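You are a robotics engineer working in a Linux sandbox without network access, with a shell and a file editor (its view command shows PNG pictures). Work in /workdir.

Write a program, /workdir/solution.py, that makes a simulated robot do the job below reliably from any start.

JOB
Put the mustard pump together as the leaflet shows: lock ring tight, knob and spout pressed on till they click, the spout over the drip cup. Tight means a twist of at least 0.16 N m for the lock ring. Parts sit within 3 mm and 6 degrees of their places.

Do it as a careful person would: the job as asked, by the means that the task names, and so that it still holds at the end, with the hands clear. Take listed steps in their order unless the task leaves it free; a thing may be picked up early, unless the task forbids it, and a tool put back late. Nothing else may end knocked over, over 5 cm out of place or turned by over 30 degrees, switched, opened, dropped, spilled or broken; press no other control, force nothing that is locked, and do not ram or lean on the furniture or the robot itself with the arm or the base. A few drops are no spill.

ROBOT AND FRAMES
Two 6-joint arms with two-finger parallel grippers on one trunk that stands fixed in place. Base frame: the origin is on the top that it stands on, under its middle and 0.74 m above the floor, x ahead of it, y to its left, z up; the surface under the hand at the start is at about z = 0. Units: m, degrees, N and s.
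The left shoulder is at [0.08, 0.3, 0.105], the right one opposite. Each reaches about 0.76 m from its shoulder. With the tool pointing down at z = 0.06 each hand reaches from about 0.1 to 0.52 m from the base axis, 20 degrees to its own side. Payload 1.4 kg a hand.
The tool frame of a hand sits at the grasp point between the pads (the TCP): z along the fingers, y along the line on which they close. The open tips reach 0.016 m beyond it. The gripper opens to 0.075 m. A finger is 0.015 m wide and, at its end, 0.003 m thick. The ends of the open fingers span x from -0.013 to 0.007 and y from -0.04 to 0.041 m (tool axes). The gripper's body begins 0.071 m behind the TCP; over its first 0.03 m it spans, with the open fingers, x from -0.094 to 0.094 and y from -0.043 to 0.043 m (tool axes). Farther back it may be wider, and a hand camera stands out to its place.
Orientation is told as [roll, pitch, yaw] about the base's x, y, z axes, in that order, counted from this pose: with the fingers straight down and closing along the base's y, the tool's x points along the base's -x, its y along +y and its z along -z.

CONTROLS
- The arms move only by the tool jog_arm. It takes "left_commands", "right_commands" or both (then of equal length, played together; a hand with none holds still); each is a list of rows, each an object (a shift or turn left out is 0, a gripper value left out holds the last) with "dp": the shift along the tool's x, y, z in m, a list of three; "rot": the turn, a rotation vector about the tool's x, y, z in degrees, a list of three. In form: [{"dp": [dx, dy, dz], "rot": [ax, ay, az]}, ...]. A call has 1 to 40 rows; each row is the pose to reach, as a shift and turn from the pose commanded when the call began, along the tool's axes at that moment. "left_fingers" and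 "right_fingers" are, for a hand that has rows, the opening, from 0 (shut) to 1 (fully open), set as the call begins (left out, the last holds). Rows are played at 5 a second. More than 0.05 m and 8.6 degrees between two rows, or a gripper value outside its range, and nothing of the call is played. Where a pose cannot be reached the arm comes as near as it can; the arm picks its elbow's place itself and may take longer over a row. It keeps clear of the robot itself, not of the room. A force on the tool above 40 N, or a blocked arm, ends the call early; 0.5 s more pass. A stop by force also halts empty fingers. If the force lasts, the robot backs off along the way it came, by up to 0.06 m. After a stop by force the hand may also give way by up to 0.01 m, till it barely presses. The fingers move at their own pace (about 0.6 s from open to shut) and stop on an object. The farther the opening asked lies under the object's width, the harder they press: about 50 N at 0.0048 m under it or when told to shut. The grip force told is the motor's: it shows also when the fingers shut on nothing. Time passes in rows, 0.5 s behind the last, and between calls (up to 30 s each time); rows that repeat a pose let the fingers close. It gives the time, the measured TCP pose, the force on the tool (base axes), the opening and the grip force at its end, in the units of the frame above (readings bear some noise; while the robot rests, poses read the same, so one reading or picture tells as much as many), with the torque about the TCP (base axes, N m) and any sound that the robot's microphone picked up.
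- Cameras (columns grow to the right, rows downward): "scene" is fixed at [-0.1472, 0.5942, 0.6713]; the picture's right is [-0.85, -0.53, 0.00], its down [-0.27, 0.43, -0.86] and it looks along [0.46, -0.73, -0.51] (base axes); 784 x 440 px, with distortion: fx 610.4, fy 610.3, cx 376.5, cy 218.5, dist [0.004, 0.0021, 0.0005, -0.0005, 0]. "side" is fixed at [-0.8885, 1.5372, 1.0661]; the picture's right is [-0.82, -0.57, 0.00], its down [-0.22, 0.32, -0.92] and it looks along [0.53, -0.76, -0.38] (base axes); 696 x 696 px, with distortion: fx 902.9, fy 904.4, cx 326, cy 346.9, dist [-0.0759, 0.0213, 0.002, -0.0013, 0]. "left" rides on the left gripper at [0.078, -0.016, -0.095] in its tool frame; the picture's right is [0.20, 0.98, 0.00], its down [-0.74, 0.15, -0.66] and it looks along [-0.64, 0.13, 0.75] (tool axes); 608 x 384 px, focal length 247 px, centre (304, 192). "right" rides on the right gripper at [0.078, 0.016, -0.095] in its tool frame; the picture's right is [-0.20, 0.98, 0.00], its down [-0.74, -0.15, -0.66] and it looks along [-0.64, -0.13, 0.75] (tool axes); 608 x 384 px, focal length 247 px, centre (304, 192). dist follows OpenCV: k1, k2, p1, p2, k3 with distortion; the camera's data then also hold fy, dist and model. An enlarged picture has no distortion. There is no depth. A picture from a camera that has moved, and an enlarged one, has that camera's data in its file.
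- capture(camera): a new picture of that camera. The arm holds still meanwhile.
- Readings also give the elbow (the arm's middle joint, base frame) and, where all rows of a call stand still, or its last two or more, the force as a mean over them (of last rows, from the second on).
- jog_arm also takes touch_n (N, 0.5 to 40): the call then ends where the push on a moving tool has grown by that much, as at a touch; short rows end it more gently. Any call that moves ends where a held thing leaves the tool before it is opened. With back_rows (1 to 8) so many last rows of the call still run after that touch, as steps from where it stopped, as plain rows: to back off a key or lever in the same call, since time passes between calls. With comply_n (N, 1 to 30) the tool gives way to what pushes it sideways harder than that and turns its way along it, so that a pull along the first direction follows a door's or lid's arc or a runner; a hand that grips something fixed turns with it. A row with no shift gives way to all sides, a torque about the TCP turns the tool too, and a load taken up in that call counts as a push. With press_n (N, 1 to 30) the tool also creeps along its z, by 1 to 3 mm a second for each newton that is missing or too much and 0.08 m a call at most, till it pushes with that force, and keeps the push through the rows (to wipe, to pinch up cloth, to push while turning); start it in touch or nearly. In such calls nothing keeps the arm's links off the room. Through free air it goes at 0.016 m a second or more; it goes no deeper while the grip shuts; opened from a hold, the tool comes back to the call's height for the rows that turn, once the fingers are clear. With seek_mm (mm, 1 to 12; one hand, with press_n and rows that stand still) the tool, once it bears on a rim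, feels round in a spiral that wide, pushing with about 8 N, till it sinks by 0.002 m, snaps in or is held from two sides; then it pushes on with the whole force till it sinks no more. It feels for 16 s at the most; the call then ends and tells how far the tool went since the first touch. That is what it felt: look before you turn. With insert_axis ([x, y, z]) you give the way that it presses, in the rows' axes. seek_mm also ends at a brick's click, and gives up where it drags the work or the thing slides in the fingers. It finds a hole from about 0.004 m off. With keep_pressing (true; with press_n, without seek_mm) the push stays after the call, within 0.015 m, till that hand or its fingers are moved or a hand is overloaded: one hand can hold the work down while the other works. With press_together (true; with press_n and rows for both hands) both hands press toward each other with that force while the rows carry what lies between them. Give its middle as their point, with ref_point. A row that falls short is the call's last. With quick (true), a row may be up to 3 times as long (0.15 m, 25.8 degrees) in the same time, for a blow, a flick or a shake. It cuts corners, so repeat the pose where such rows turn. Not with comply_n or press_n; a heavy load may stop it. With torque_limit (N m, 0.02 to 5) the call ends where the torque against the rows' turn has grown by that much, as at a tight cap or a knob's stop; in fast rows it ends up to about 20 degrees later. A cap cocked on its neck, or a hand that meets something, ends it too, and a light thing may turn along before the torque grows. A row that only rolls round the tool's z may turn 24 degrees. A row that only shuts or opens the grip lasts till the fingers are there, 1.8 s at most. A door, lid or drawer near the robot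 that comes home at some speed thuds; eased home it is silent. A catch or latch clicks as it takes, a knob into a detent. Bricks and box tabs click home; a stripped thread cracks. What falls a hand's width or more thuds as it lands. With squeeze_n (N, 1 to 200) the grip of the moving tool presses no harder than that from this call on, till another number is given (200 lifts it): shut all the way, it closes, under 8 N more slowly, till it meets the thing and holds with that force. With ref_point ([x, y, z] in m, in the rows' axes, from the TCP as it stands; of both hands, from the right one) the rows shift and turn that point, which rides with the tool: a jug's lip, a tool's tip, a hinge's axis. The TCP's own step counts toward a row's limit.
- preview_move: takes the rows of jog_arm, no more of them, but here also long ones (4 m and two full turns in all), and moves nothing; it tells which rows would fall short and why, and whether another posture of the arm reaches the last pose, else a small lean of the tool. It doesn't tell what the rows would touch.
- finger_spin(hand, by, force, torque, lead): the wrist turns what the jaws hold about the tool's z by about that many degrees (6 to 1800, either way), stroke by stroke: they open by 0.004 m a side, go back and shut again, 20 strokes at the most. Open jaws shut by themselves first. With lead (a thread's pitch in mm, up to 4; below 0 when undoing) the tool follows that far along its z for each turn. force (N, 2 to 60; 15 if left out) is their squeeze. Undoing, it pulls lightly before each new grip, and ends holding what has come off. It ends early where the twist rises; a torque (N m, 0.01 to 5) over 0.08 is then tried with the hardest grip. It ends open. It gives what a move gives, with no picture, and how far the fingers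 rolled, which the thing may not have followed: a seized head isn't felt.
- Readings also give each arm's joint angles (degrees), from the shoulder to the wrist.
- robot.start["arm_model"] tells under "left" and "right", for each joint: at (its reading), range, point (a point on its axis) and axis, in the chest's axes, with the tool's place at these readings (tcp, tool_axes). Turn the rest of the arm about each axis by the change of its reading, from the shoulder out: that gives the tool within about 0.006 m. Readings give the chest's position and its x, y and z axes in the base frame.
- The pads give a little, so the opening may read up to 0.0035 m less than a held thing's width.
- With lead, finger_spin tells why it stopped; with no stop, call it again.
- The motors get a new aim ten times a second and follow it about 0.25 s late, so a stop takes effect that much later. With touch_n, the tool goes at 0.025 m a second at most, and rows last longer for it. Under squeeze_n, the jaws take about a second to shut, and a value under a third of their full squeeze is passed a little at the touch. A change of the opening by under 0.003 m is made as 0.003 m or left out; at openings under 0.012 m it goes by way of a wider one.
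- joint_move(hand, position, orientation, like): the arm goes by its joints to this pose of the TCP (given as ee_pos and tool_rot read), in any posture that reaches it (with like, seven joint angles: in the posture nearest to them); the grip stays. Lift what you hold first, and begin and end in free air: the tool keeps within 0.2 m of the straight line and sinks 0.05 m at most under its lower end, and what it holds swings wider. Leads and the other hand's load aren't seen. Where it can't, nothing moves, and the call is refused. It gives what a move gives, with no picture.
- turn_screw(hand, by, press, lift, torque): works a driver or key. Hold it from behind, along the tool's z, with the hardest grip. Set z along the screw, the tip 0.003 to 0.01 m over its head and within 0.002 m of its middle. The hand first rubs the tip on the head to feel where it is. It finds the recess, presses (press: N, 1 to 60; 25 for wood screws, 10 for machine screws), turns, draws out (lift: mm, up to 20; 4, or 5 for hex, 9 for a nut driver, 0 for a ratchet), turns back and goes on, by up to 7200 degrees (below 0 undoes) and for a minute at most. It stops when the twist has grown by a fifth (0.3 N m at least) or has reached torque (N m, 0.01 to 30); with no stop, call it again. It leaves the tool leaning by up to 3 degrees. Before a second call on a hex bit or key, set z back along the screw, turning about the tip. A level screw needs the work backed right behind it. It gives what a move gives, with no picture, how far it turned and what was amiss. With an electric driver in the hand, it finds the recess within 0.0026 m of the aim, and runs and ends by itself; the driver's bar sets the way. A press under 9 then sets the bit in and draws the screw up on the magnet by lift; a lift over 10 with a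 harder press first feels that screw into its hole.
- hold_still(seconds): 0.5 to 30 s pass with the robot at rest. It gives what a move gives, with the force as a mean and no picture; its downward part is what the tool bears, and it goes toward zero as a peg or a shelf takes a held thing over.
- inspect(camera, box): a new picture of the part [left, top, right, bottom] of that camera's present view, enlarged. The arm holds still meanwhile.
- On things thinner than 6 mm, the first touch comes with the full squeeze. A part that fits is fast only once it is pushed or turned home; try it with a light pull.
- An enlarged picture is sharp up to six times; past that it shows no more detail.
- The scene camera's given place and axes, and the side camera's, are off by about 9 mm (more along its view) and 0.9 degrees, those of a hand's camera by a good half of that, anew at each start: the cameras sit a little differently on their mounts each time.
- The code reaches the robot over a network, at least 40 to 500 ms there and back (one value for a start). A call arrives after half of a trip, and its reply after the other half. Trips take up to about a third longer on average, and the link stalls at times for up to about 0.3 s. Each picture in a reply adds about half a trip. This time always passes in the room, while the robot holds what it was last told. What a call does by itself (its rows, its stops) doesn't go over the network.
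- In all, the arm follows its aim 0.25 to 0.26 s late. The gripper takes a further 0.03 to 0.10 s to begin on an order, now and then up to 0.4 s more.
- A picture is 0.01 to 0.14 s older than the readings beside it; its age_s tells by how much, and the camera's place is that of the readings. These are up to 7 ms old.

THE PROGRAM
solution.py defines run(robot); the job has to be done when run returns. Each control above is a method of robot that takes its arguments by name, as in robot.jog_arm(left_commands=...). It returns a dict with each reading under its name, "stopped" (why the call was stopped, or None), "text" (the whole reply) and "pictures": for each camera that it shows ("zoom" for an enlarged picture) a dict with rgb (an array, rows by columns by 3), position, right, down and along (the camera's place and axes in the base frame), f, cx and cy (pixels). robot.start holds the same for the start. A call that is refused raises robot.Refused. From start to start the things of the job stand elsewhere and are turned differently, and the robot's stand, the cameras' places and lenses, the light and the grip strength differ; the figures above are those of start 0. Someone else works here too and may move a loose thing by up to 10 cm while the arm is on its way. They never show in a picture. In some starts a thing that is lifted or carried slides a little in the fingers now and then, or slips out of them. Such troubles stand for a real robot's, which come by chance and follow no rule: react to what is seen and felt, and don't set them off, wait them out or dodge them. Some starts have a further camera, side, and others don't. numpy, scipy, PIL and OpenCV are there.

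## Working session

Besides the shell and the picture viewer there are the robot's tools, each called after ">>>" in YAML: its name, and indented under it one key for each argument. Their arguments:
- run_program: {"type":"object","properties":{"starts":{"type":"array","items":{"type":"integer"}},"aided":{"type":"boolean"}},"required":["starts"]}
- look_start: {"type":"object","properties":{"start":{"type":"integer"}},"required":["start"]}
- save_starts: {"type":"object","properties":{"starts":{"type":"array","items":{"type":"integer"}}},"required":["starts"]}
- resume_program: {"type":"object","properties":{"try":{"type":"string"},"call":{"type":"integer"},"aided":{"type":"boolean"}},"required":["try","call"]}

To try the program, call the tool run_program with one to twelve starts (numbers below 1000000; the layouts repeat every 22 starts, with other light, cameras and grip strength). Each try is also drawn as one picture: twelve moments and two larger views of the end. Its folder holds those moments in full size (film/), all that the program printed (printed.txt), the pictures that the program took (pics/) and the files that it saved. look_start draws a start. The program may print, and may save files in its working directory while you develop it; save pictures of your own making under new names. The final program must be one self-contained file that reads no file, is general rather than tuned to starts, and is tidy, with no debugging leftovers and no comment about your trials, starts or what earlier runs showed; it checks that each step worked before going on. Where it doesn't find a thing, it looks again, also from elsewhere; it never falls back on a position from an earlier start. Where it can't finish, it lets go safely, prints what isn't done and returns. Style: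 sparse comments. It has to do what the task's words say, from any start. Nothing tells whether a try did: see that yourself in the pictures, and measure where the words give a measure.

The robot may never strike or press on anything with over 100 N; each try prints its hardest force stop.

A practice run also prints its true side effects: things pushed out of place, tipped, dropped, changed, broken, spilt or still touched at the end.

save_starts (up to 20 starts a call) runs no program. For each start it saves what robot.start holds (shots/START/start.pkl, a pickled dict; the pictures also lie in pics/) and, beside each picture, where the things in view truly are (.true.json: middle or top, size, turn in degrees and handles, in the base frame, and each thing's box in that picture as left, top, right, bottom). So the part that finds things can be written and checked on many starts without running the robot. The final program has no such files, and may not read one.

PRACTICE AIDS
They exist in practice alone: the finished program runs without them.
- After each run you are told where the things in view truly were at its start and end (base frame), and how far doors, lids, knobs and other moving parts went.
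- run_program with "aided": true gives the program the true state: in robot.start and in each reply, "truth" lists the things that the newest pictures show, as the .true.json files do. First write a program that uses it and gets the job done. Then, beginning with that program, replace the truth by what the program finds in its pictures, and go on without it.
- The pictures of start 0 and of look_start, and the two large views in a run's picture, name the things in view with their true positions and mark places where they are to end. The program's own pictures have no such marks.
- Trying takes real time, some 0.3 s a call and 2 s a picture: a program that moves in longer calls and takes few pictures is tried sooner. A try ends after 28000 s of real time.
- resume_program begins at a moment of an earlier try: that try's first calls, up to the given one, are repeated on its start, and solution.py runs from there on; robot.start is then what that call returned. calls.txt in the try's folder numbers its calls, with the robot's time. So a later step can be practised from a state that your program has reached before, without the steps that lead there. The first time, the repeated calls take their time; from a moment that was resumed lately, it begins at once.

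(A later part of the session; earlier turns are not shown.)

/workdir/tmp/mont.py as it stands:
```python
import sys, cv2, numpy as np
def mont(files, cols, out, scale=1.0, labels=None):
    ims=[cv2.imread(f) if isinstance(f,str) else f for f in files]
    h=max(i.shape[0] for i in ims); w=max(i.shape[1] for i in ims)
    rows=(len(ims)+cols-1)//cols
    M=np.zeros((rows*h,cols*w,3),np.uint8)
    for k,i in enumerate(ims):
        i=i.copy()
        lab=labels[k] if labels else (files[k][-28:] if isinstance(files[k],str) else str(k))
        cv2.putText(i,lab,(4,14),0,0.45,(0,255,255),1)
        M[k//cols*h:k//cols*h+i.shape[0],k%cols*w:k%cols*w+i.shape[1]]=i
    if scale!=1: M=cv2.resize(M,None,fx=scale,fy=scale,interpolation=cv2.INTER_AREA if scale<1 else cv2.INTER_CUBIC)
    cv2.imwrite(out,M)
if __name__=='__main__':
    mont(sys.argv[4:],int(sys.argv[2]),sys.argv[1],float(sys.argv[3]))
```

```bash
cd /workdir; cat src/j_plan.py; cat src/b_parts.py
```

```text
# ---------------------------------------------------------------- choosing grips

SPINS = turn(EZ, np.arange(0, 360, 10) * DEG)
TILTS = turn(EY, np.arange(-180, 180, 7.5) * DEG)
DETOUR, TOUCH = 2.5, 1.5 * MM
SPOTS = np.vstack([grid(np.linspace(-0.11, 0.11, 7), np.linspace(-0.26, 0.26, 15), 0.012),
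                   grid((-0.19, -0.23), np.linspace(-0.24, 0.24, 13), 0)])


@cache
def grips(part, hold):
    """The tool's poses in the part's frame, by kind and spin, and what each costs."""
    kinds = np.vstack([TILTS @ DOWN @ shift(-pad) for pad in hold.pads])
    G = hold.frame @ SPINS @ kinds[:, None]
    tried, itself = (G[:, :1] if part.round else G).reshape(-1, 4, 4), [(part.shape, np.eye(4))]
    free = clearance(itself, moved(tried, hand_balls("left", hold.width + 4 * MM)), 0.001) > 0
    for back in (0.015, 0.03, APPROACH):
        free[free] = clearance(itself, moved(drawn_back(tried[free], back), hand_balls("left", hold.open)), 0.003) > 0.002
    price = hold.price + 0.4 * (np.arange(len(kinds)) // len(TILTS))
    cost = np.where(free.reshape(len(kinds), -1), price[:, None], np.inf) * np.ones(len(SPINS))
    useful = np.isfinite(cost).any(1)
    return G[useful].reshape(-1, 4, 4), cost[useful].ravel()


def strain(arm, ways):
    """Joint angles for rows of tool poses, and how awkward each row is: infinite if it is out of reach."""
    q, margin = arm.solve(ways)
    first, margin = q[..., 0, :], margin.min(-1)
    cost = (2 * ramp(margin, 12 * DEG, 3 * DEG) + 0.8 * np.abs(first[..., 4] - np.pi / 2) + 0.3 * np.abs(first[..., 5])
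            + ramp(first[..., 0], 25 * DEG, 75 * DEG))
    return q, np.where(margin > 3 * DEG, cost, np.inf)


def effort(arm, ways, gap, things, least=0.0):
    """The cost of each row of tool poses: infinite unless all can be taken. Only the first may be tight."""
    q, cost = strain(arm, ways)
    ok, room = np.flatnonzero(np.isfinite(cost)), np.full(len(ways), np.inf)
    for k in range(ways.shape[1]):
        for some in np.array_split(ok, len(ok) // 400 + 1) if len(ok) else ():
            room[some] = np.minimum(room[some], arm.room_left(q[some, k], things, gap, fine=True) - (k > 0) * 0.0015)
        ok = ok[room[ok] > least]
    return np.where(room > least, cost + 1.5 * ramp(room, 0.007, 0), np.inf)


def cheapest(options):
    return min(options, key=lambda option: option[0], default=(np.inf,))


class Planner:
    """Chooses grips. leeway is how much tighter than usual a grip may be."""

    def __init__(self, room):
        self.room, self.leeway, self.known, self.tried = room, 0.0, {}, []

    def goal(self, part):
        """Where a part belongs, going by the thing that takes it."""
        seat = self.room.pose("well") @ part.seat
        if part.base == "well":
            return seat
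        mouth = part.seat[None, :3, 3] + part.entry * EZ
        offset = apply(self.room.pose(part.base) @ inv(part.base.seat), mouth) - apply(self.room.pose("well"), mouth)
        return shift(offset[0]) @ seat

    def some_best(self, cost, count):
        """The cheapest entry and a few other cheap ones."""
        noise = self.room.rng.normal(size=(count, len(cost))) * np.linspace(0, 0.8, count)[:, None]
        return [k for k in np.unique((cost + noise).argmin(1)) if np.isfinite(cost[k])] if len(cost) else []

    def picking(self, arm, part, hold, tools):
        """The cost of taking or leaving a part at each tool pose. The fingertips may touch what it lies on."""
        things = [(s, raised(T, -TOUCH * (s is TABLE or s is BOARD))) for s, T in self.room.things(part)]
        ways = np.stack([tools, drawn_back(tools, APPROACH / 2), drawn_back(tools, APPROACH), raised(tools, 0.035)], 1)
        return effort(arm, ways, hold.open, things, -0.0005 - self.leeway)

    def placing(self, arm, part, hold, G, leeway=0.0):
        """The cost of setting the part in with each grip, and the height at which to let go."""
        tools, things = self.goal(part) @ G, self.room.things(part)
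        cost, drops = np.full(len(G), np.inf), np.zeros(len(G))
        for drop in part.drops if hold.final else ():
            k = np.flatnonzero(np.isinf(cost))
            low = raised(tools[k], drop)
            ways = np.stack([low, drawn_back(low, APPROACH / 2), drawn_back(low, APPROACH),
                             raised(tools[k], max(part.entry, drop) + 0.015)], 1)
            cost[k], drops[k] = effort(arm, ways, hold.loose, things, 0.001 - leeway) + 30 * (drop - part.drops[0]), drop
            k = k[np.isfinite(cost[k])]
            cost[k[clearance(things, moved(raised(tools[k], drop), finger_balls(hold.width)), 0.002) < 0.001 - leeway]] = np.inf
        return cost + 1.5 * np.arccos(-tools[:, 2, 2].clip(-1, 1)), drops

    def final_grips(self, arm, part, hold):
        """The cost of setting the part in with each of a hold's grips."""
        if (arm, hold) not in self.known:
            G, price = grips(part, hold)
            cost, ok = np.full(len(G), np.inf), np.isfinite(price)
            cost[ok] = self.placing(arm, part, hold, G[ok])[0]
            self.known[arm, hold] = np.repeat(cost.reshape(-1, len(SPINS)).min(1), len(SPINS)) if part.round else cost
        return self.known[arm, hold]

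    def stroke(self, part):
        """The arm, the first grip and the angle of the longest clockwise turn round a seated part."""
        hold, options = part.holds[0], []
        G, price = grips(part, hold)
        tools = self.goal(part) @ G
        ways = np.stack([tools, raised(tools, part.drops[0]), drawn_back(tools, APPROACH / 2)], 1)
        for arm in self.room.arms:
            cost = (effort(arm, ways, hold.loose, self.room.things(part), 0.002) + price).reshape(-1, len(SPINS))
            for count in range(4, 18):
                runs = np.mean([np.roll(cost, k, 1) for k in range(count + 1)], axis=0)
                options.append((2 * runs.min() - count, arm, G[runs.argmin()], count * 10 * DEG))
        if np.isinf(cheapest(options)[0]):
            raise Failed("no room to turn the " + part.name)
        return cheapest(options)[1:]

    def handover(self, arm, part, hold, G):
        """The cost of passing a part to the other hand, the part's pose for that, and the other's hold and grip."""
        taker, rng, n, pairs, options = arm.other, self.room.rng, 2500, [], []
        giver = [solid for back in (0, 0.025, APPROACH) for solid in arm.solids(drawn_back(G, back), hold.loose)]
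        for other in part.holds:
            H, price = grips(part, other)
            cost = price + self.final_grips(taker, part, other)
            for back in (0, 0.025, APPROACH):
                ok = np.flatnonzero(np.isfinite(cost))
                gap = clearance(giver, moved(drawn_back(H[ok], back), hand_balls(taker.hand, other.open)), 0.03)
                cost[ok] += np.where(gap > 0.007, ramp(gap, 0.03, 0.007) * (1 + (back == 0)), np.inf)
            pairs += [(cost[k], other, H[k]) for k in self.some_best(cost, 8)]
        tools = (shift(rng.uniform((0.16, -0.16, 0.13), (0.42, 0.16, 0.36), (n, 3))) @ turn(EZ, rng.uniform(-np.pi, np.pi, n))
                 @ turn(EY, np.arccos(rng.uniform(-0.4, 1, n))) @ DOWN @ turn(EZ, rng.uniform(-np.pi, np.pi, n)))
        way = lambda T: np.stack([T, drawn_back(T, APPROACH)], 1)
        tools, things = tools[np.isfinite(strain(arm, way(tools))[1])], self.room.things(part)
        q, giving = strain(arm, way(tools))
        giving[arm.room_left(q[:, 0], things, load=moved(inv(G), part.balls)) < 0.025] = np.inf
        for cost, other, H in pairs:
            p, taking = strain(taker, way(tools @ inv(G) @ H))
            total = cost + 0.6 * (giving + taking) + 3 * tools[:, 2, 3]
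            for k in np.argsort(total)[:8]:
                if (np.isfinite(total[k]) and taker.room_left(p[k], things, other.open).min() > 0.025
                        and taker.room_left(p[k, 1:], [arm.cloud(q[k, 0], hold.width)], other.open)[0] > 0.02):
                    options.append((total[k] - 1.5, tools[k] @ inv(G), other, H))
                    break
        return cheapest(options)

    def resting_places(self, part):
        """Free poses in which to put a part down, and the cost of fitting it from each."""
        if part not in self.known:
            room, places, costs = self.room, [], []
            things = room.things(part)
            wide = np.vstack([part.balls[::2] + [x, y, 4 * MM, 0] for x in (-0.012, 0.012) for y in (-0.012, 0.012)])
            steady = (SPOTS[:, 2] == 0) | (np.abs(SPOTS[:, :2]) < np.array([0.15, 0.3]) - 0.7 * part.shape.radius).all(1)
            for tilt in part.rests:
                T = room.pose("board") @ shift(room.rng.choice(SPOTS[steady], 500)) @ turn(EZ, room.rng.uniform(0, 7, 500)) @ rest(part, tilt)
                T = T[clearance(things, moved(T, wide), 0.003) > 0.002][:150]
                best = np.full(len(T), np.inf)
                for arm in room.arms:
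                    for hold in part.holds:
                        G, price = grips(part, hold)
                        price = price + self.final_grips(arm, part, hold)
                        G, price = G[np.isfinite(price)], price[np.isfinite(price)]
                        ok = clearance([(TABLE, np.eye(4))], moved(rest(part, tilt) @ G, hand_balls(arm.hand, hold.open))) > -TOUCH
                        if ok.any() and len(T):
                            tools = T[:, None] @ G[ok]
                            k = np.argsort(price[ok] + strain(arm, tools[:, :, None])[1], axis=1)[:, :4]
                            cost = self.picking(arm, part, hold, tools[np.arange(len(T))[:, None], k].reshape(-1, 4, 4))
                            best = np.minimum(best, (cost.reshape(k.shape) + price[ok][k]).min(1))
                places.append(T)
                costs.append(best + (part.round and tilt != 0))
            self.known[part] = np.vstack(places), np.concatenate(costs)
        return self.known[part]

    def putting_down(self, arm, part, hold, G, at_worst=np.inf):
        """The cost of putting a part down and fitting it from there, and its pose there."""
        T, cost = self.resting_places(part)
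        cost = np.minimum(cost, at_worst)
        ok = np.flatnonzero(np.isfinite(cost))
        cost[ok] += 0.6 * self.picking(arm, part, hold, T[ok] @ G)
        return cheapest(zip(cost, T))

    def onward(self, arm, part, hold, G, leeway=0.0):
        """The cheapest way on with a part in a hand: its cost, the step's name and its arguments."""
        spins = SPINS if part.round else SPINS[:1]
        cost, drops = self.placing(arm, part, hold, spins @ G, leeway)
        options = [(cost.min(), "place", spins[cost.argmin()], drops[cost.argmin()])]
        if cost.min() > 7:
            for name, (cost, *how) in (("hand_over", self.handover(arm, part, hold, G) if part is not LID else (np.inf,)),
                                       ("put_down", self.putting_down(arm, part, hold, G))):
                options.append((cost + DETOUR, name, *how))
        return cheapest(options)

    def first_grip(self, part):
        """The cost of fitting a part, and the arm, hold and grip with which to pick it up."""
        options, picks, self.known = [], [], {}
        for arm in self.room.arms:
            for hold in part.holds:
                G, cost = grips(part, hold)
                tools, cost = self.room.pose(part) @ G, cost.copy()
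                cost[tools[:, 2, 2] > 0.1] = np.inf
                for T in self.tried:
                    cost += 1.5 * ramp(np.abs(tools - T)[:, :3] @ [0.5, 0.5, 0.5, 30] @ np.ones(3), 1.2, 0)
                ok = np.isfinite(cost)
                cost[ok] += self.picking(arm, part, hold, tools[ok])
                if np.isfinite(cost).any():
                    total = cost + self.final_grips(arm, part, hold)
                    options.append((total.min(), arm, hold, G[total.argmin()]))
                    picks += [(cost[k], arm, hold, G[k]) for k in self.some_best(cost, 5)]
        for cost, arm, hold, G in sorted(picks, key=lambda pick: pick[0])[:10]:
            if cost + DETOUR + 3 < cheapest(options)[0]:
                options.append((cost + self.onward(arm, part, hold, G)[0], arm, hold, G))
        return cheapest(options)


# ---------------------------------------------------------------- the things

STUFFS = ["white", "black", "red", "yellow", "blue", "steel", "other"]
NECK, SOCKET = np.array([18, 0, 0]), np.array([-42, 0, 0])
PITCH, THREAD = 7.63 * MM, 3 * MM
BALL_STAND, SPRING_HOLDER, SPOUT_HOLDER = (-85, -115, 0), (15, 125, 0), (45, -170, 0)


def make_board():
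    s = Shape().box("blue", (-150, -300, 0), (150, 300, 12), bevel=5.4, upright=5, step=2)
    for at, r, bore, top in (((-85, 125, 0), 19.8, 15.4, 37), (SPRING_HOLDER, 15.5, 11.3, 34), (BALL_STAND, 8, 0, 23.8),
                             (SPOUT_HOLDER, 11, 6.7, 27.7), ((95, -120, 0), 15.7, 11.5, 22)):
        s.tube("blue", r, 12, top, bore, at, creases="tT")
    return s.done()


def make_well():
    s = Shape().box("yellow", (-65, -55, 12), (65, 55, 130), bevel=3.5, upright=9, step=4)
    s.box("black", (-145, -65, 0), (75, 65, 12), bevel=5.6, step=5)
    return s.tube("black", 26.7, 12, 18, 22, (-105, 0, 0), creases="tT").done()


def make_lid():
    s = Shape().box("steel", (-67, -57, 8), (67, 57, 12), bevel=0.3, step=4)
    s.box("steel", (-59, -49, 0), (59, 49, 8), edges=False)
    s.tube("steel", 22, 12, 34, 17, NECK, creases="t")
    return s.tube("steel", 11.7, 12, 31, 8.8, SOCKET, creases="t").done()


def make_spring():
    a = np.linspace(-1.4, 11.7, 290)
    z = np.interp(a, [-1.4, -0.4, 0, 10.7, 11.7], [1, 2, 4.7, 86.6, 88.7])
    s = Shape(opaque=False).wire("steel", np.c_[9.6 * np.cos(2 * np.pi * a), 9.6 * np.sin(2 * np.pi * a), z], 0.9)
    return s.tube("steel", 10.5, 0, 90, ends="", sides=False).done()


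def make_knob():
    s = Shape().tube("red", 11, 0, 13, 6.3, ends="b", creases="bB").tube("red", 21, 16, 26, ends="")
    for r, z0, z1 in ((13, 13, 16), (16.6, 26, 28.5), (12.4, 26, 31)):
        s.tube("red", r, z0, z1, ends="", sides=False)
    s.ridge("red", 20.9, 16.1, -73, 0, True).ridge("red", 20.9, 25.9, 0, 59, True)
    return s.ridge("red", 16.8, 28.4, 54, 64).ridge("red", 12.6, 30.9, 59, 90).done()


def make_spout():
    s = Shape().tube("steel", 6.4, 0, 15, bevel=(1.5, 0.1), ends="b").tube("steel", 11, 15, 20, creases="tb")
    bends = np.array([(0, 0, 20), (0, 0, 56), (-3.5, 0, 66), (-14, 0, 70.3), (-50, 0, 70.3), (-59.5, 0, 66.5),
                      (-63, 0, 57), (-63, 0, 43.5)])
    for a, b in zip(bends, bends[1:]):
        s.tube("steel", 6.4, 0, length(b - a), at=a, axis=b - a, ends="t" * bool(b[2] < 50), creases="t")
    return s.done()


def slab(lo, hi):
    return Shape().box("other", lo, hi, edges=False).done()


BOARD, WELL = make_board(), make_well()
CARD = Shape().box("white", (0, -210, 0), (3, 210, 300), step=6).done()
LEAFLET, LEAFLET_ANYWHERE = slab((-1, -213, -3), (150, 213, 303)), slab((-15, -270, -3), (150, 270, 320))
LEAFLET_AT = shift([0.186, 0, 0.003]) @ turn(EY, 30 * DEG)
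WALL = slab((385, -1500, 0), (900, 1500, 1500))
TABLE = slab((-500, -1500, -100), (1200, 1500, 0))
UNSEARCHED = slab((70, -1000, 0), (700, 1000, 145))
OUTSKIRTS = [slab((-200, -1000, 0), (400, -490, 115)), slab((-200, 430, 0), (400, 1000, 55))]


class Hold:
    """A round stretch of a part that may be gripped. pads are the points of the finger that may bear on it.

    play is how much wider the fingers open, and final whether the part may be set in by this hold."""

    def __init__(self, centre, width, price=0.0, axis=EZ, pads=((-2, 6), (-1, 11)), play=16, final=True):
        self.frame = shift(np.array(centre) * MM) @ swing(EZ, unit(np.array(axis, float)))
        self.width, self.price, self.final = width * MM, price, final
        self.pads = np.insert(pads, 1, 0, axis=1) * MM
        self.open, self.loose = np.minimum([width + play, width + min(play, 11)], 75) * MM


class Part:
    """A loose part, modelled as it sits in the pump, with z up from its lower end.

    seat is its place in the well's frame, where base takes it; entry is how far above that the two first meet.
    drops are the heights above the seat at which it may be let go, and rests the tilts at which it may be put down."""

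    def __init__(self, name, shape, base, seat, entry, holds, drops=(0,), rests=(0,), squeeze=200, weight=0.2,
                 round=True):
        self.name, self.shape, self.base, self.seat = name, shape, base, shift(np.array(seat) * MM)
        self.entry, self.holds, self.drops, self.rests = entry * MM, holds, np.array(drops) * MM, rests
        self.squeeze, self.weight, self.round = squeeze, weight, round
        self.balls = np.pad(shape.skin(70), ((0, 0), (0, 1)))


TIPS = ((-2, 6), (-1, 11), (-1, 13.5))
CUP = Part("drip cup", Shape().tube("white", 21, 1.2, 31.8, 17.2, creases="tT").done(), "well", (-105, 0, 12), 6,
           [Hold((0, 0, 24), 42), Hold((0, 0, 8), 42, 1)], squeeze=20)
LID = Part("lid", make_lid(), "well", (0, 0, 122), 8, [Hold(NECK + [0, 0, 27], 44)], weight=3.0, round=False)
BARREL = Part("barrel", Shape().tube("white", 15, 0, 5, bevel=(1.5, 0.1), ends="b").tube("white", 15, 5, 120, 13.7, ends="")
              .tube("white", 21, 120, 128, 13.7, creases="t").done(), LID, NECK + [0, 0, 36], 120,
              [Hold((0, 0, 124), 42), Hold((0, 0, 100), 30, 0.5), Hold((0, 0, 45), 30, 1)],
              drops=(4, 8, 12, 32, 38, 46), rests=(0, 87))
BALL = Part("ball", Shape().ball("black", 7, (0, 0, 7)).done(), BARREL, NECK + [0, 0, 42], 122,
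            [Hold((0, 0, 7), 14, pads=[(-1, 12)])], drops=(124, 127), squeeze=20)
SPRING = Part("spring", make_spring(), BARREL, NECK + [0, 0, 47], 117, [Hold((0, 0, 62), 21), Hold((0, 0, 28), 21, 1)],
              drops=(55, 63, 71, 79, 105), rests=(90,), squeeze=20)
PLUNGER = Part("plunger", Shape().tube("black", 11.1, 0, 24, bevel=(1.8, 0.1), creases="t")
               .tube("steel", 6, 24, 80, bevel=(0.1, 1.6), ends="t").done(), BARREL, NECK + [0, 0, 137], 27,
               [Hold((0, 0, 58), 12, pads=TIPS), Hold((0, 0, 12), 22.2, final=False)], drops=(4,), rests=(0, 95), weight=0.6)
RING = Part("lock ring", Shape().tube("black", 28, 0, 18, 22.4, creases="bB", ends="b")
            .tube("black", 28, 18, 23, 6.4, creases="tT", ends="t").done(), PLUNGER, NECK + [0, 0, 146], 71,
            [Hold((0, 0, 15), 56), Hold((0, 0, 6), 56, 1, final=False)], drops=(9,))
KNOB = Part("knob", make_knob(), PLUNGER, NECK + [0, 0, 205], 12,
            [Hold((0, 0, 21), 42), Hold((0, 0, 6), 22, 0.5, final=False)], rests=(0, 65))
SPOUT = Part("spout", make_spout(), LID, SOCKET + [0, 0, 139], 14,
             [Hold((0, 0, 44), 12.8, pads=TIPS), Hold((0, 0, 33), 12.8, 0.6, pads=TIPS[1:], play=11),
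              Hold((-24, 0, 70.3), 12.8, 0.6, EX, TIPS[1:], 12, False), Hold((-42, 0, 70.3), 12.8, 0.3, EX, TIPS[1:], 12, False),
              Hold((-63, 0, 50), 12.8, 0.8, EZ, TIPS[1:], 12, False), Hold((0, 0, 7), 12.8, 0.8, EZ, TIPS[1:], 12, False)],
             rests=(95, -95), round=False)
PARTS = [CUP, LID, BARREL, BALL, SPRING, PLUNGER, RING, KNOB, SPOUT]
```

```bash
cd /workdir; cat src/h_room.py src/f_belief.py; cat tmp/lg.sh tmp/sm.sh
```

```text
# ---------------------------------------------------------------- the room

def grid(xs, ys, z):
    return np.array([(x, y, z) for x in xs for y in ys], float)


WORKTOP = grid(np.linspace(-0.27, 0.18, 12), np.linspace(-0.42, 0.42, 22), 0.03)
LANDMARKS = np.vstack([grid((-0.15, 0.15), np.linspace(-0.3, 0.3, 7), 0.02), grid((-0.07, 0, 0.07), (-0.06, 0, 0.06), 0.15),
                       grid((-0.15, -0.07, 0.08), (-0.07, 0.07), 0.03)])


def correlation(marks, values):
    """Of each row of marks with the values."""
    share = marks.mean(1)
    return marks @ (values - values.mean()) / len(values) / np.sqrt(share * (1 - share) * values.var() + 1e-5)


def doubt_of(part, T, mm, deg, axes=np.eye(4), pivot=None):
    """A covariance for a part at T, less the turns that leave a round part as it is."""
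    cov, A = spread(mm, deg, inv(axes) @ T, part.shape.centre if pivot is None else pivot), np.eye(6)
    for k in () if part in (LID, SPRING, SPOUT) else (3, 4, 5) if part is BALL else (5,):
        A[:, k] = np.r_[np.cross(np.eye(3)[k - 3], part.shape.centre), 0, 0, 0]
    return A @ cov @ A.T + 1e-10 * np.eye(6)


class Room:
    """The robot, what it knows of its surroundings, and its ways of looking."""

    def __init__(self, robot):
        self.robot, self.belief, self.rng = robot, Belief(), np.random.default_rng(1)
        self.arms, self.mounts, self.lenses, self.greys = [], {}, {}, {}
        self.heard, self.wary, self.leaflet, self.cloths = "", True, (LEAFLET_ANYWHERE, LEAFLET_AT), []
        self.read(robot.start)
        self.arms = [Arm(self, hand) for hand in SIDE]
        for arm in self.arms:
            pic = self.lenses[arm.camera] = Picture(robot.start["pictures"][arm.hand])
            self.mounts[arm.camera] = inv(read_tool(robot.start, arm.hand)) @ pic.T
            self.belief.put(arm.camera, arm.hand, pic.T, spread((3.5, 3.5, 5.5), 0.35))
        pic = self.lenses["scene"] = Picture(robot.start["pictures"]["scene"])
        self.belief.put("scene", None, pic.T, spread((6, 6, 12), 0.6))
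        self.belief.put("board", None, shift([0.35, -0.05, 0]), spread((50, 150, 0.3), (0.03, 0.03, 1.5)))
        self.belief.put("well", "board", shift([0.35, -0.05, 0.012]), spread((2, 2, 0.1), (0.03, 0.03, 1)))

    def read(self, reply):
        for hand in SIDE:
            self.belief.set_joints(hand, inverse(hand, read_tool(reply, hand))[0])
        for arm in self.arms:
            arm.gap = reply[arm.hand + "_finger_gap"]
        self.heard += str(reply.get("heard", ""))
        return reply

    def clicked(self):
        return "snap" in self.heard or "click" in self.heard

    def pose(self, name):
        return self.belief.pose(name)

    def shape(self, name):
        return {"board": BOARD, "well": WELL}.get(name) or name.shape

    def hang(self, part, parent, T, mm, deg, axes=np.eye(4)):
        """Sets where a part is and on what, with the doubt along the given axes."""
        self.belief.put(part, parent, T, doubt_of(part, T, mm, deg, axes))

    def forget(self, part):
        self.belief.frames.pop(part, None)

    def loosen(self, part, mm, deg, axes=np.eye(4)):
        self.belief.renew(part, doubt_of(part, self.pose(part), mm, deg, axes), 1.0)

    def loosen_well(self, mm=2.0, deg=1.5):
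        self.belief.renew("well", spread((mm, mm, 0), (0, 0, deg)), 1.0)

    def solids(self, *without):
        """The board, the well and the parts whose places are known."""
        return [(self.shape(name), self.pose(name)) for name in ["board", "well"] + PARTS
                if name in self.belief and name not in without]

    def things(self, *without):
        """Everything that an arm has to keep clear of."""
        B = self.pose("board")
        round_board = [(s, B @ T) for s, T in [self.leaflet] + self.cloths] + [(s, B) for s in [WALL] + OUTSKIRTS]
        return FIXTURES + round_board + self.solids(*without) + [(UNSEARCHED, np.eye(4))] * self.wary

    def screens(self, *without):
        return self.solids(*without) + FIXTURES[1:]

    def picture(self, camera, points=None):
        """A new picture, enlarged round the points if there are any."""
        name, lens = camera.split()[0], self.lenses[camera]
        if points is None:
            data = self.robot.capture(camera=name)["pictures"][name]
        else:
            lens.T = self.pose(camera)
            u = lens.project(points)[0].clip(0, lens.size)
            half = np.minimum(np.maximum(np.ptp(u, axis=0) / lens.size, 1 / 6).max(), 1) * lens.size / 2
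            middle = ((u.min(0) + u.max(0)) / 2).clip(half, lens.size - half)
            box = np.r_[middle - half, middle + half].round().astype(int).tolist()
            data = self.robot.inspect(camera=name, box=box)["pictures"]["zoom"]
        pic = Picture(data)
        pic.camera = camera
        for arm in self.arms:
            if arm.camera == camera:
                self.belief.set_joints(name, inverse(name, pic.told @ inv(self.mounts[camera]))[0])
                pic.blockers = self.blockers(arm, arm.gap)
        pic.T, pic.grey = self.pose(camera), self.greys.get(camera, pic.grey)
        pic.on_board = inv(self.pose("board")) @ pic.T
        pic.blockers += [(s, inv(pic.T) @ T) for arm in self.arms if arm.camera != camera for s, T in arm.solids()]
        return pic

    def blockers(self, arm, gap):
        B = inv(arm.carried(arm.camera))
        return [(FINGERS[side], B @ shift([0, side * gap / 2, 0])) for side in (1, -1)] + [(PALM, B)]

    def observe(self, pic, name, least=0.45, searches=1, without=(), hint=None):
        """Fits a thing in a picture and, if it is really seen there, takes that in. Gives the fit.

        hint is a rough pose of the thing before the camera, from which to search."""
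        pic.T = self.pose(pic.camera)
        cov, start = self.belief.doubt(pic.camera, name), None
        if hint is not None:
            start = pic.T @ hint, np.linalg.inv(np.linalg.inv(cov) + np.linalg.inv(spread(10, 2, pivot=inv(hint)[:3, 3] / 2)))
        fit = fit_pose(self.shape(name), self.pose(name), [pic], cov, self.screens(name, *without), start, searches,
                       (0.3 + 0.5 * (name == "board")) * MM)
        fit.good = fit.score > least and fit.count > 20
        if fit.good:
            self.belief.absorb(pic.camera, name, inv(pic.T) @ fit.T, 0.25 * fit.info)
            pic.T = self.pose(pic.camera)
        return fit

    def sight_fingers(self, arm):
        """Finds how the camera sits on the hand, from the open fingers."""
        pic = self.picture(arm.camera, apply(arm.tool(), np.array([[0, 0.06, -0.03], [0, -0.06, -0.03], [0, 0, 0.04]])))
        pic.blockers = []
        fit = fit_pose(OPEN_FINGERS, arm.tool(), [pic], self.belief.doubt(arm.camera, arm.hand))
        if fit.score > 0.6:
            self.belief.absorb(arm.camera, arm.hand, inv(pic.T) @ fit.T, fit.info)
        return fit.score > 0.6

    def spot_board(self, pic):
        """The board's rough pose before a camera: where it and the jar cover the picture's blue and yellow."""
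        u = self.rng.uniform(0, 1, (2500, 2)) * pic.size
        u = u[pic.sees(pic.ground(u, 0.05))]
        F, rays = pic.colour(pic.rgb_at(u, 1)), pic.rays(u).astype(np.float32)
        blue, yellow = ramp(F[:, 2] - F[:, 1], 0, 0.55), likeness(F, "yellow")
        T0, root = inv(pic.T) @ self.pose("board"), np.linalg.cholesky(self.belief.doubt(pic.camera, "board"))
        best, tried, scores = np.zeros(6), np.zeros((0, 6)), np.zeros(0)
        scatter = 1.3 * np.eye(6)
        for count in (900, 400, 300, 300, 200, 200):
            z = best + self.rng.normal(size=(count, 6)) @ scatter.T
            B = inv(T0 @ twist(z @ root.T)).astype(np.float32)
            eye, d = B[:, :3, 3:], B[:, :3, :3] @ rays.T + 1e-9
            lo, hi = ((np.float32(corner)[:, None] * MM - eye) / d for corner in ((-65, -55, 24), (65, 55, 142)))
            jar = np.minimum(lo, hi).max(1) < np.maximum(lo, hi).min(1)
            X = np.abs(eye[:, :2] + d[:, :2] * (0.012 - eye[:, 2:]) / np.minimum(d[:, 2:], -1e-3))
            board = (X[:, 0] < 0.15) & (X[:, 1] < 0.3) & ~jar
            score = correlation(board, blue) + 0.5 * correlation(jar, yellow) - 0.003 * (z * z).sum(1)
            tried, scores = np.vstack([tried, z]), np.r_[scores, score]
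            top = tried[np.argsort(-scores)[:20]]
            best, scatter = top[:5].mean(0), 1.2 * np.linalg.cholesky(np.cov(top.T) + 1e-6 * np.eye(6))
        return T0 @ twist(root @ best)

    def balance(self, pic, board):
        """Sets a picture's grey from the board's colour."""
        X = apply(board, grid(np.linspace(-0.14, 0.14, 15), np.linspace(-0.29, 0.29, 30), 0.012))
        X = X[pic.sees(X, [(WELL, board @ shift([0, 0, 0.012]))])]
        if len(X) > 40:
            pic.grey = pic.grey + np.median(pic.colour(pic.rgb_at(pic.project(X)[0])), axis=0) - BOARD_COLOUR

    def register(self, pic):
        """Sets a picture right by the well and the board. Tells whether either was seen."""
        pic.T = self.pose(pic.camera)
        unsure = np.trace(self.belief.doubt("board", pic.camera)[3:, 3:]) > (1.2 * DEG) ** 2 or not self.greys
        board = self.spot_board(pic) if unsure else inv(pic.T) @ self.pose("board")
        self.balance(pic, pic.T @ board)
        seen = False
        for name in ("well", "board", "well"):
            hint = board @ inv(self.pose("board")) @ self.pose(name) if unsure and not seen else None
            seen |= self.observe(pic, name, 0.5 if unsure else 0.42, 2, hint=hint).good
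        if seen:
            self.balance(pic, self.pose("board"))
            self.greys[pic.camera] = pic.grey
        pic.on_board = inv(self.pose("board")) @ pic.T
        return seen

    def placed(self, pics):
        """Brings earlier pictures up to date with the board's place."""
        for pic in pics:
            pic.T = self.pose("board") @ pic.on_board
        return pics

    def fit_leaflet(self, pics):
        B = self.pose("board")
        fit = fit_pose(CARD, B @ LEAFLET_AT, self.placed(pics), spread((7, 30, 0.7), (0.05, 0.1, 1.5), LEAFLET_AT),
                       self.screens("board"), searches=3, slack=2 * MM)
        if fit.score > 0.6:
            self.leaflet = LEAFLET, inv(B) @ fit.T

    def high_views(self, arm, cells, count=250):
        """Random postures well above the table: joint angles, and how well each shows each cell."""
        q = self.rng.uniform(np.array([-70, -40, 45, 35, 45, -112]) * DEG, np.array([80, 45, 125, 84, 135, 112]) * DEG,
                             (40 * count, 6))
        C = arm.tool(q) @ arm.carried(arm.camera)
        Y = apply(inv(C), cells[:: len(cells) // 20 + 1])
        ahead = ((np.abs(Y[..., 0]) < Y[..., 2]) & (np.abs(Y[..., 1] / Y[..., 2] + 0.35) < 0.4)).mean(1)
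        low = moved(arm.tool(q), hand_balls(arm.hand, OPENING, False))
        height = (low[..., 2] - low[..., 3]).min(1)
        keep = np.flatnonzero((ahead > 0.3) & (height > 0.19) & (height < 0.32))[:2 * count]
        keep = keep[arm.room_left(q[keep], self.things() + [arm.other.cloud()], OPENING) > 0.035][:count]
        lens, worth = self.lenses[arm.camera], []
        lens.blockers = self.blockers(arm, OPENING)
        for lens.T in C[keep]:
            ray = lens.T[:3, 3] - cells
            worth.append(lens.sees(cells, self.solids("board")) * (unit(ray)[:, 2] * 0.35 / length(ray).clip(0.3)) ** 2)
        return q[keep], C[keep, :3, 3], np.array(worth)

    def survey(self, arm, cells, count, pics):
        """Takes pictures from above that add the most to what the pictures so far show of the cells."""
        q, eyes, worth = self.high_views(arm, cells)
        if not len(q):
            return
        rays = unit(eyes[:, None] - cells)
        for _ in range(count):
            known = np.zeros(worth.shape)
            for pic in pics:
                alike = ramp((rays * unit(pic.T[:3, 3] - cells)).sum(-1), 0.5, 1)
                known += pic.sees(cells, self.solids("board")) * (0.3 + alike)
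            gain = (worth * np.exp(-known)).sum(1)
            k = (gain * (1 - 0.05 * np.abs(q - arm.q).max(1))).argmax()
            worth[np.abs(q - q[k]).max(1) < 20 * DEG] = 0
            try:
                arm.travel(q[k], OPENING)
            except NoWay:
                continue
            pic = self.picture(arm.camera)
            if self.register(pic):
                pics.append(pic)
            else:
                self.belief.renew(arm.hand, np.diag(JOINT_OFFSETS ** 2) / 4, 1.0)

    def post(self, arm, points, avoid=(), beside=(), without=(), height=(10, 60), distance=(0.2, 0.33)):
        """Brings an arm to where its camera sees the points well, and across the views from beside."""
        middle, n, rng = points.mean(0), 5000, self.rng
        rays = (turn(EZ, rng.uniform(-np.pi, np.pi, n)) @ turn(EY, np.pi / 2 + rng.uniform(*height, n) * DEG)
                @ turn(EZ, rng.uniform(-np.pi, np.pi, n)))
        C = shift(middle) @ rays @ shift(-np.outer(rng.uniform(*distance, n), EZ)) @ turn(EX, -15 * DEG)
        q, margin = arm.solve(C @ inv(arm.carried(arm.camera)))
        q = np.vstack([arm.q, q[margin > 5 * DEG][:500]])
        q = q[arm.room_left(q, self.things() + [arm.other.cloud(), *avoid], OPENING) > 0.028][:150]
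        lens, screens, worth = self.lenses[arm.camera], self.screens(*without) + arm.other.solids() + list(avoid), []
        lens.blockers = self.blockers(arm, OPENING)
        for lens.T in arm.tool(q) @ arm.carried(arm.camera):
            ray = lens.T[:3, 3] - middle
            across = [length(np.cross(unit(ray[:2]).tolist() + [0], unit((eye - middle) * [1, 1, 0]))) for eye in beside]
            worth.append(lens.sees(points, screens).mean() * (0.5 + 0.5 * min(across, default=1)) - 0.5 * length(ray))
        for k in np.argsort(0.06 * np.abs(q - arm.q).max(1) - worth - 0.06 * (q == arm.q).all(1))[:3]:
            try:
                return arm.travel(q[k], OPENING)
            except NoWay:
                pass

    def around(self, name, T=None, margin=0.012):
        """The corners of a box round a thing."""
        shape = self.shape(name)
        lo, hi = shape.lo - margin, shape.hi + margin
        corners = np.vstack([grid((lo[0], hi[0]), (lo[1], hi[1]), z) for z in (lo[2], hi[2])])
        return apply(self.pose(name) if T is None else T, corners)

    def calibrate(self):
        """Raises the arms, finds the board and takes the first pictures of it."""
        for arm in self.arms:
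            up = arm.solve(raised(arm.tool(), 0.07))[0].clip(LIMITS[0], LIMITS[1] - 3 * DEG)
            arm.follow(arm.rows([up, np.r_[up[0], RAISED[1:]], np.r_[REST[0], RAISED[1:]], REST]), fingers=OPENING)
        scene = self.overview()
        pics = [scene] if self.register(scene) else []
        for arm in self.arms:
            self.sight_fingers(arm)
            self.survey(arm, apply(self.pose("board"), LANDMARKS), 1, pics)
            self.survey(arm, apply(self.pose("board"), WORKTOP), 4, pics)
            self.sight_fingers(arm)
            arm.park()
        self.fit_leaflet(pics)
        return pics

    def look_round(self, cells, pics, arms):
        """Adds pictures of the cells from the arms that are near them."""
        for arm in arms:
            if (SIDE[arm.hand] * cells[:, 1]).max() > -0.1:
                self.survey(arm, cells, 3, self.placed(pics))
            arm.park()
        scene = self.overview()
        return pics + [scene] * self.register(scene)

    def overview(self):
        return self.picture("scene", apply(self.pose("scene"), np.array([[-1, -1, 0.1], [1, 1, 0.1]])))


# ---------------------------------------------------------------- what is known

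JOINT_OFFSETS = np.array([0.7, 0.9, 1.2, 2.2, 2.2, 2.2]) * DEG
JOINT_PLAY = np.array([0.12, 0.2, 0.2, 0.35, 0.35, 0.5]) * DEG


class Belief:
    """A joint Gaussian estimate of frames that hang on one another: hands, cameras and things."""

    def __init__(self):
        self.frames, self.slots, self.q = {}, {}, {}
        self.x, self.P = np.zeros(0), np.zeros((0, 0))

    def __contains__(self, name):
        return name in self.frames

    def renew(self, key, cov, keep=0.0):
        if key not in self.slots:
            self.slots[key] = slice(len(self.x), len(self.x) + 6)
            self.x, self.P = np.pad(self.x, (0, 6)), np.pad(self.P, (0, 6))
        i = self.slots[key]
        self.x[i] *= keep
        self.P[i] *= keep
        self.P[:, i] *= keep
        self.P[i, i] += cov

    def put(self, name, parent, T, cov):
        """Hangs a frame, whose pose in the room is T, on a parent."""
        self.frames[name] = parent, inv(self.pose(parent)) @ T
        self.renew(name, cov)

    def set_joints(self, hand, q):
        if hand not in self.q:
            self.renew(hand, np.diag(JOINT_OFFSETS ** 2))
        change = np.abs(q - self.q.get(hand, np.inf)).max()
        if change > 0.3 * DEG:
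            keep = 0.85 * np.exp(-change / (25 * DEG))
            self.renew((hand, "play"), np.diag(JOINT_PLAY ** 2) * (1 - keep ** 2), keep)
        self.q[hand] = q

    def joint_error(self, hand, x=None):
        x = self.x if x is None else x
        return x[..., self.slots[hand]] + x[..., self.slots[hand, "play"]]

    def pose(self, name, x=None):
        x = self.x if x is None else x
        if name is None:
            return np.eye(4)
        if name in SIDE:
            return forward(name, self.q[name] + self.joint_error(name, x))
        parent, base = self.frames[name]
        return self.pose(parent, x) @ base @ twist(x[..., self.slots[name]])

    def relation(self, a, b):
        """The pose of b in a's frame, and how it changes with the state."""
        X = self.x + np.eye(len(self.x) + 1, len(self.x), -1) * 1e-6
        T = inv(self.pose(a, X)) @ self.pose(b, X)
        return T[0], untwist(inv(T[0]) @ T[1:]).T / 1e-6

    def doubt(self, a, b):
        A = self.relation(a, b)[1]
        return A @ self.P @ A.T + 1e-12 * np.eye(6)

    def absorb(self, camera, name, T, info):
        """Takes in that a thing was fitted at T in a camera's frame."""
        x0 = self.x.copy()
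        for _ in range(3):
            now, A = self.relation(camera, name)
            PA = self.P @ A.T
            S = A @ PA + 1e-12 * np.eye(6)
            self.x = x0 + PA @ np.linalg.solve(S, untwist(inv(now) @ T) + A @ (self.x - x0))
        self.P -= PA @ np.linalg.solve(np.eye(6) + info @ S, info) @ PA.T
        self.P = (self.P + self.P.T) / 2
#!/bin/bash
# lg.sh RUN [from-pattern] : compact log
f=$(ls -d /workdir/runs/$1*|tail -1)/log.txt
awk -v p="${2:-=====}" 'index($0,p){f=1} f' $f | sed 's/  */ /g; s/\[ /[/g; s/ \]/]/g; s/ score / /; s/ moved / /; s/ deg$//' | cut -d' ' -f1,4- | cut -c1-${W:-220}
#!/bin/bash
# sm.sh RUN : summary of the main events
for d in /workdir/runs/$1*; do echo "== $(basename $d)"; grep -E "${2:-TROUBLE|GAVE|END|DONE|SLIP|ONWARD (hand|put)|CLOSER|PEER|SITS False|STOPPED|lowered False}" $d/log.txt | sed 's/  */ /g; s/\[ /[/g; s/ \]/]/g; s/\b0\././g' | cut -d' ' -f1,4- | cut -c1-${W:-170}; tail -1 $d/log.txt | cut -d' ' -f1-3; done
```

```bash
cd /workdir; W=230 tmp/lg.sh 032_start7 | sed -n 1,75p
```

```text
#38 ===== lid
#38 GRASP lid left 0 tilt 53 [461.9 120.7 13.0] yaw 71.4 lean 0.1
#39 travel l [23 -3 134 -5 93 4] [3.35 -0.18 0.33]
#43 obs l:board 0.90/39 1.8 | l:lid 0.80/317 1.2 | s:lid 0.70/341 1.5
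#43 settle l [0.27 0.56 2.27]
#46 obs l:lid 0.75/289 0.5
#46 settle l [-0.21 -0.5 1.2]
#48 obs l:lid 0.81/196 0.3
#48 grip l 43.3 53.0
#49 glide l z 88.3 [-2.25 1.05 -4.09] F [1.7, -1.0, -2.9] T [0.02, -0.05, 0.02]
#50 obs l:lid 0.76/177 0.6
#50 SAVED s_held50
#50 ONWARD place 2.6
#51 travel l [46 38 48 49 56 -29] [-2.6 2.92 6.75]
#52 travel r [52 -20 104 65 125 28] [-0.73 -0.52 -2.93]
#58 obs l:well 0.75/35 5.9 | r:well 0.79/53 4.3 | s:well 0.58/246 2.7 | l:lid 0.76/179 0.1 | r:lid 0.36!/234 2.4 | s:lid 0.91/52 1.1
#58 settle l [-0.02 -0.5 -4.55]
#60 obs l:well 0.95!/11 1.8 | r:well 0.38!/18 0.3
#60 SLIP [0.5 3.21 3.37]
#63 obs l:lid 0.73/183 4.0 | r:lid 0.75/245 4.9
#63 settle l [-0.17 -0.18 -0.06]
#66 obs l:well 0.77!/14 1.0 | r:well 0.35!/19 0.4 | l:lid 0.70/183 0.8 | r:lid 0.72/249 1.5
#66 settle l [-0.48 -0.11 0.19]
#68 obs l:well 0.76!/15 2.6 | r:well 0.24!/19 0.0 | l:lid 0.72/182 0.7 | r:lid 0.71/250 0.4
#68 lower aside 0.5 h 14.1 end 0.0
#69 glide l z 160.3 [-0.09 -5.27 16.16] F [1.3, -0.3, -0.8] T [-0.13, -0.02, -0.02]
#70 lowered False aside 6.8 h 12.0
#70 TROUBLE Failed the lid does not go in truth [0.374, -0.163, 0.158] yaw -91.0 tilt 3 well [0.34, -0.155] -90.0
#72 glide l z 187.3 [-1.79 0.62 0.94] F [-1.1, 1.7, -4.2] T [0.0, -0.06, -0.02]
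#73 ONWARD place 2.8
#74 travel l [46 39 47 49 55 -29] [-2.15 0.57 6.45]
#74 travel r [52 -20 105 65 125 28] [0. 0. 0.]
#77 obs l:well 0.76/36 4.2 | r:well 0.63/47 0.4 | s:well 0.58/257 0.9
#77 SLIP [0.62 0.37 4.18]
#80 obs l:lid 0.75/184 4.5 | r:lid 0.26!/242 1.3 | s:lid 0.93/52 0.6
#80 settle l [0.19 0.27 -3.4]
#82 obs l:well 0.74!/10 0.8 | r:well 0.39!/18 0.2
#82 SLIP [0.13 1.58 2.63]
#85 obs l:lid 0.75/187 3.0 | r:lid 0.74/245 3.3
#85 settle l [-0.29 -0.91 4.51]
#90 obs l:well 0.57!/17 1.3 | r:well 0.22!/21 0.0 | l:lid 0.72/187 0.6 | r:lid 0.72/248 2.4
#90 settle l [-1.43 0.03 0.34]
#95 obs l:well 0.78!/15 2.3 | r:well 0.32!/18 0.1 | l:lid 0.75/187 0.5 | r:lid 0.73/249 0.9
#95 settle l [0.78 -0.6 0.07]
#97 obs l:well 0.67!/15 4.3 | r:well 0.33!/20 0.0 | l:lid 0.77/187 0.4 | r:lid 0.71/250 0.1
#97 lower aside 1.3 h 13.9 end 0.0
#98 glide l z 160.4 [1.49 -5.76 15.98] F [0.4, -0.4, 0.5] T [-0.06, 0.04, 0.06]
#99 lowered False aside 8.9 h 11.1
#99 TROUBLE Failed the lid does not go in truth [0.375, -0.164, 0.157] yaw -91.0 tilt 3 well [0.34, -0.155] -90.0
#101 glide l z 185.9 [-1.42 1.16 -2.78] F [-7.8, 8.0, -7.7] T [-0.04, -0.11, -0.02]
#102 ONWARD place 3.1
#103 travel l [46 41 44 51 56 -30] [-0.24 1.44 -1.85]
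#103 travel r [52 -20 105 65 125 27] [0. 0. 0.]
#109 obs l:well 0.66/28 1.3 | r:well 0.59/39 0.2 | s:well 0.58/247 0.4 | l:lid 0.75/187 0.4 | r:lid 0.66/244 2.8 | s:lid 0.91/54 1.5
#109 settle l [-0.4 0.55 -6.76]
#114 obs l:well 0.99!/10 1.7 | r:well 0.26!/14 0.2 | l:lid 0.73/189 0.4 | r:lid 0.76/247 1.9
#114 settle l [1.24 -2.14 3.22]
#118 obs l:well 0.50!/16 1.4 | r:well 0.32!/23 0.1 | l:lid 0.71/189 0.4 | r:lid 0.69/248 0.9
#118 settle l [-0.57 -0.09 -0.23]
#120 obs l:well 0.70!/15 2.5 | r:well 0.26!/19 0.1 | l:lid 0.74/189 0.3 | r:lid 0.73/252 0.3
#120 lower aside 0.4 h 13.7 end 0.0
#121 glide l z 160.4 [0.78 -6.3 16.22] F [-0.2, 2.0, 1.5] T [-0.03, -0.01, -0.05]
#122 lowered False aside 7.0 h 11.8
#122 TROUBLE Failed the lid does not go in truth [0.375, -0.163, 0.157] yaw -91.0 tilt 3 well [0.34, -0.155] -90.0
#124 glide l z 186.9 [-0.51 0.77 0.21] F [-3.2, 3.4, -3.7] T [0.0, -0.1, 0.01]
#125 ONWARD place 3.2
#126 travel l [46 41 43 52 56 -30] [-1.22 0.71 0.4]
#126 travel r [52 -20 105 65 125 28] [0. 0. 0.]
#129 obs l:well 0.64/28 3.5 | r:well 0.56/37 0.1 | s:well 0.58/249 0.5
#129 SLIP [0.79 0.69 4.12]
#132 obs l:lid 0.71/188 4.3 | r:lid 0.27!/245 1.1 | s:lid 0.92/55 1.3
#132 settle l [0.04 -0.16 -4.93]
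#137 obs l:well 0.89!/11 0.9 | r:well 0.09!/16 0.0 | l:lid 0.77/193 0.5 | r:lid 0.76/246 2.6
#137 settle l [0.48 -0.04 -0.24]
#142 obs l:well 0.68!/15 2.2 | r:well 0.14!/20 0.1 | l:lid 0.76/189 0.2 | r:lid 0.73/251 1.1
```

```bash
cd /workdir; ls runs/032_start7 | grep '^o0[56]'; cd runs/032_start7; python3 ../../tmp/mont.py ../../tmp/m.jpg 3 0.9 $(ls | grep -E '^o0(5[4-8]|6[6-8])') 
```

```text
o050_l_lid.jpg
o055_l_lid.jpg
o055_r_lid.jpg
o055_s_lid.jpg
o060_l_lid.jpg
o060_r_lid.jpg
o065_l_lid.jpg
o065_r_lid.jpg
o068_l_lid.jpg
o068_r_lid.jpg
```

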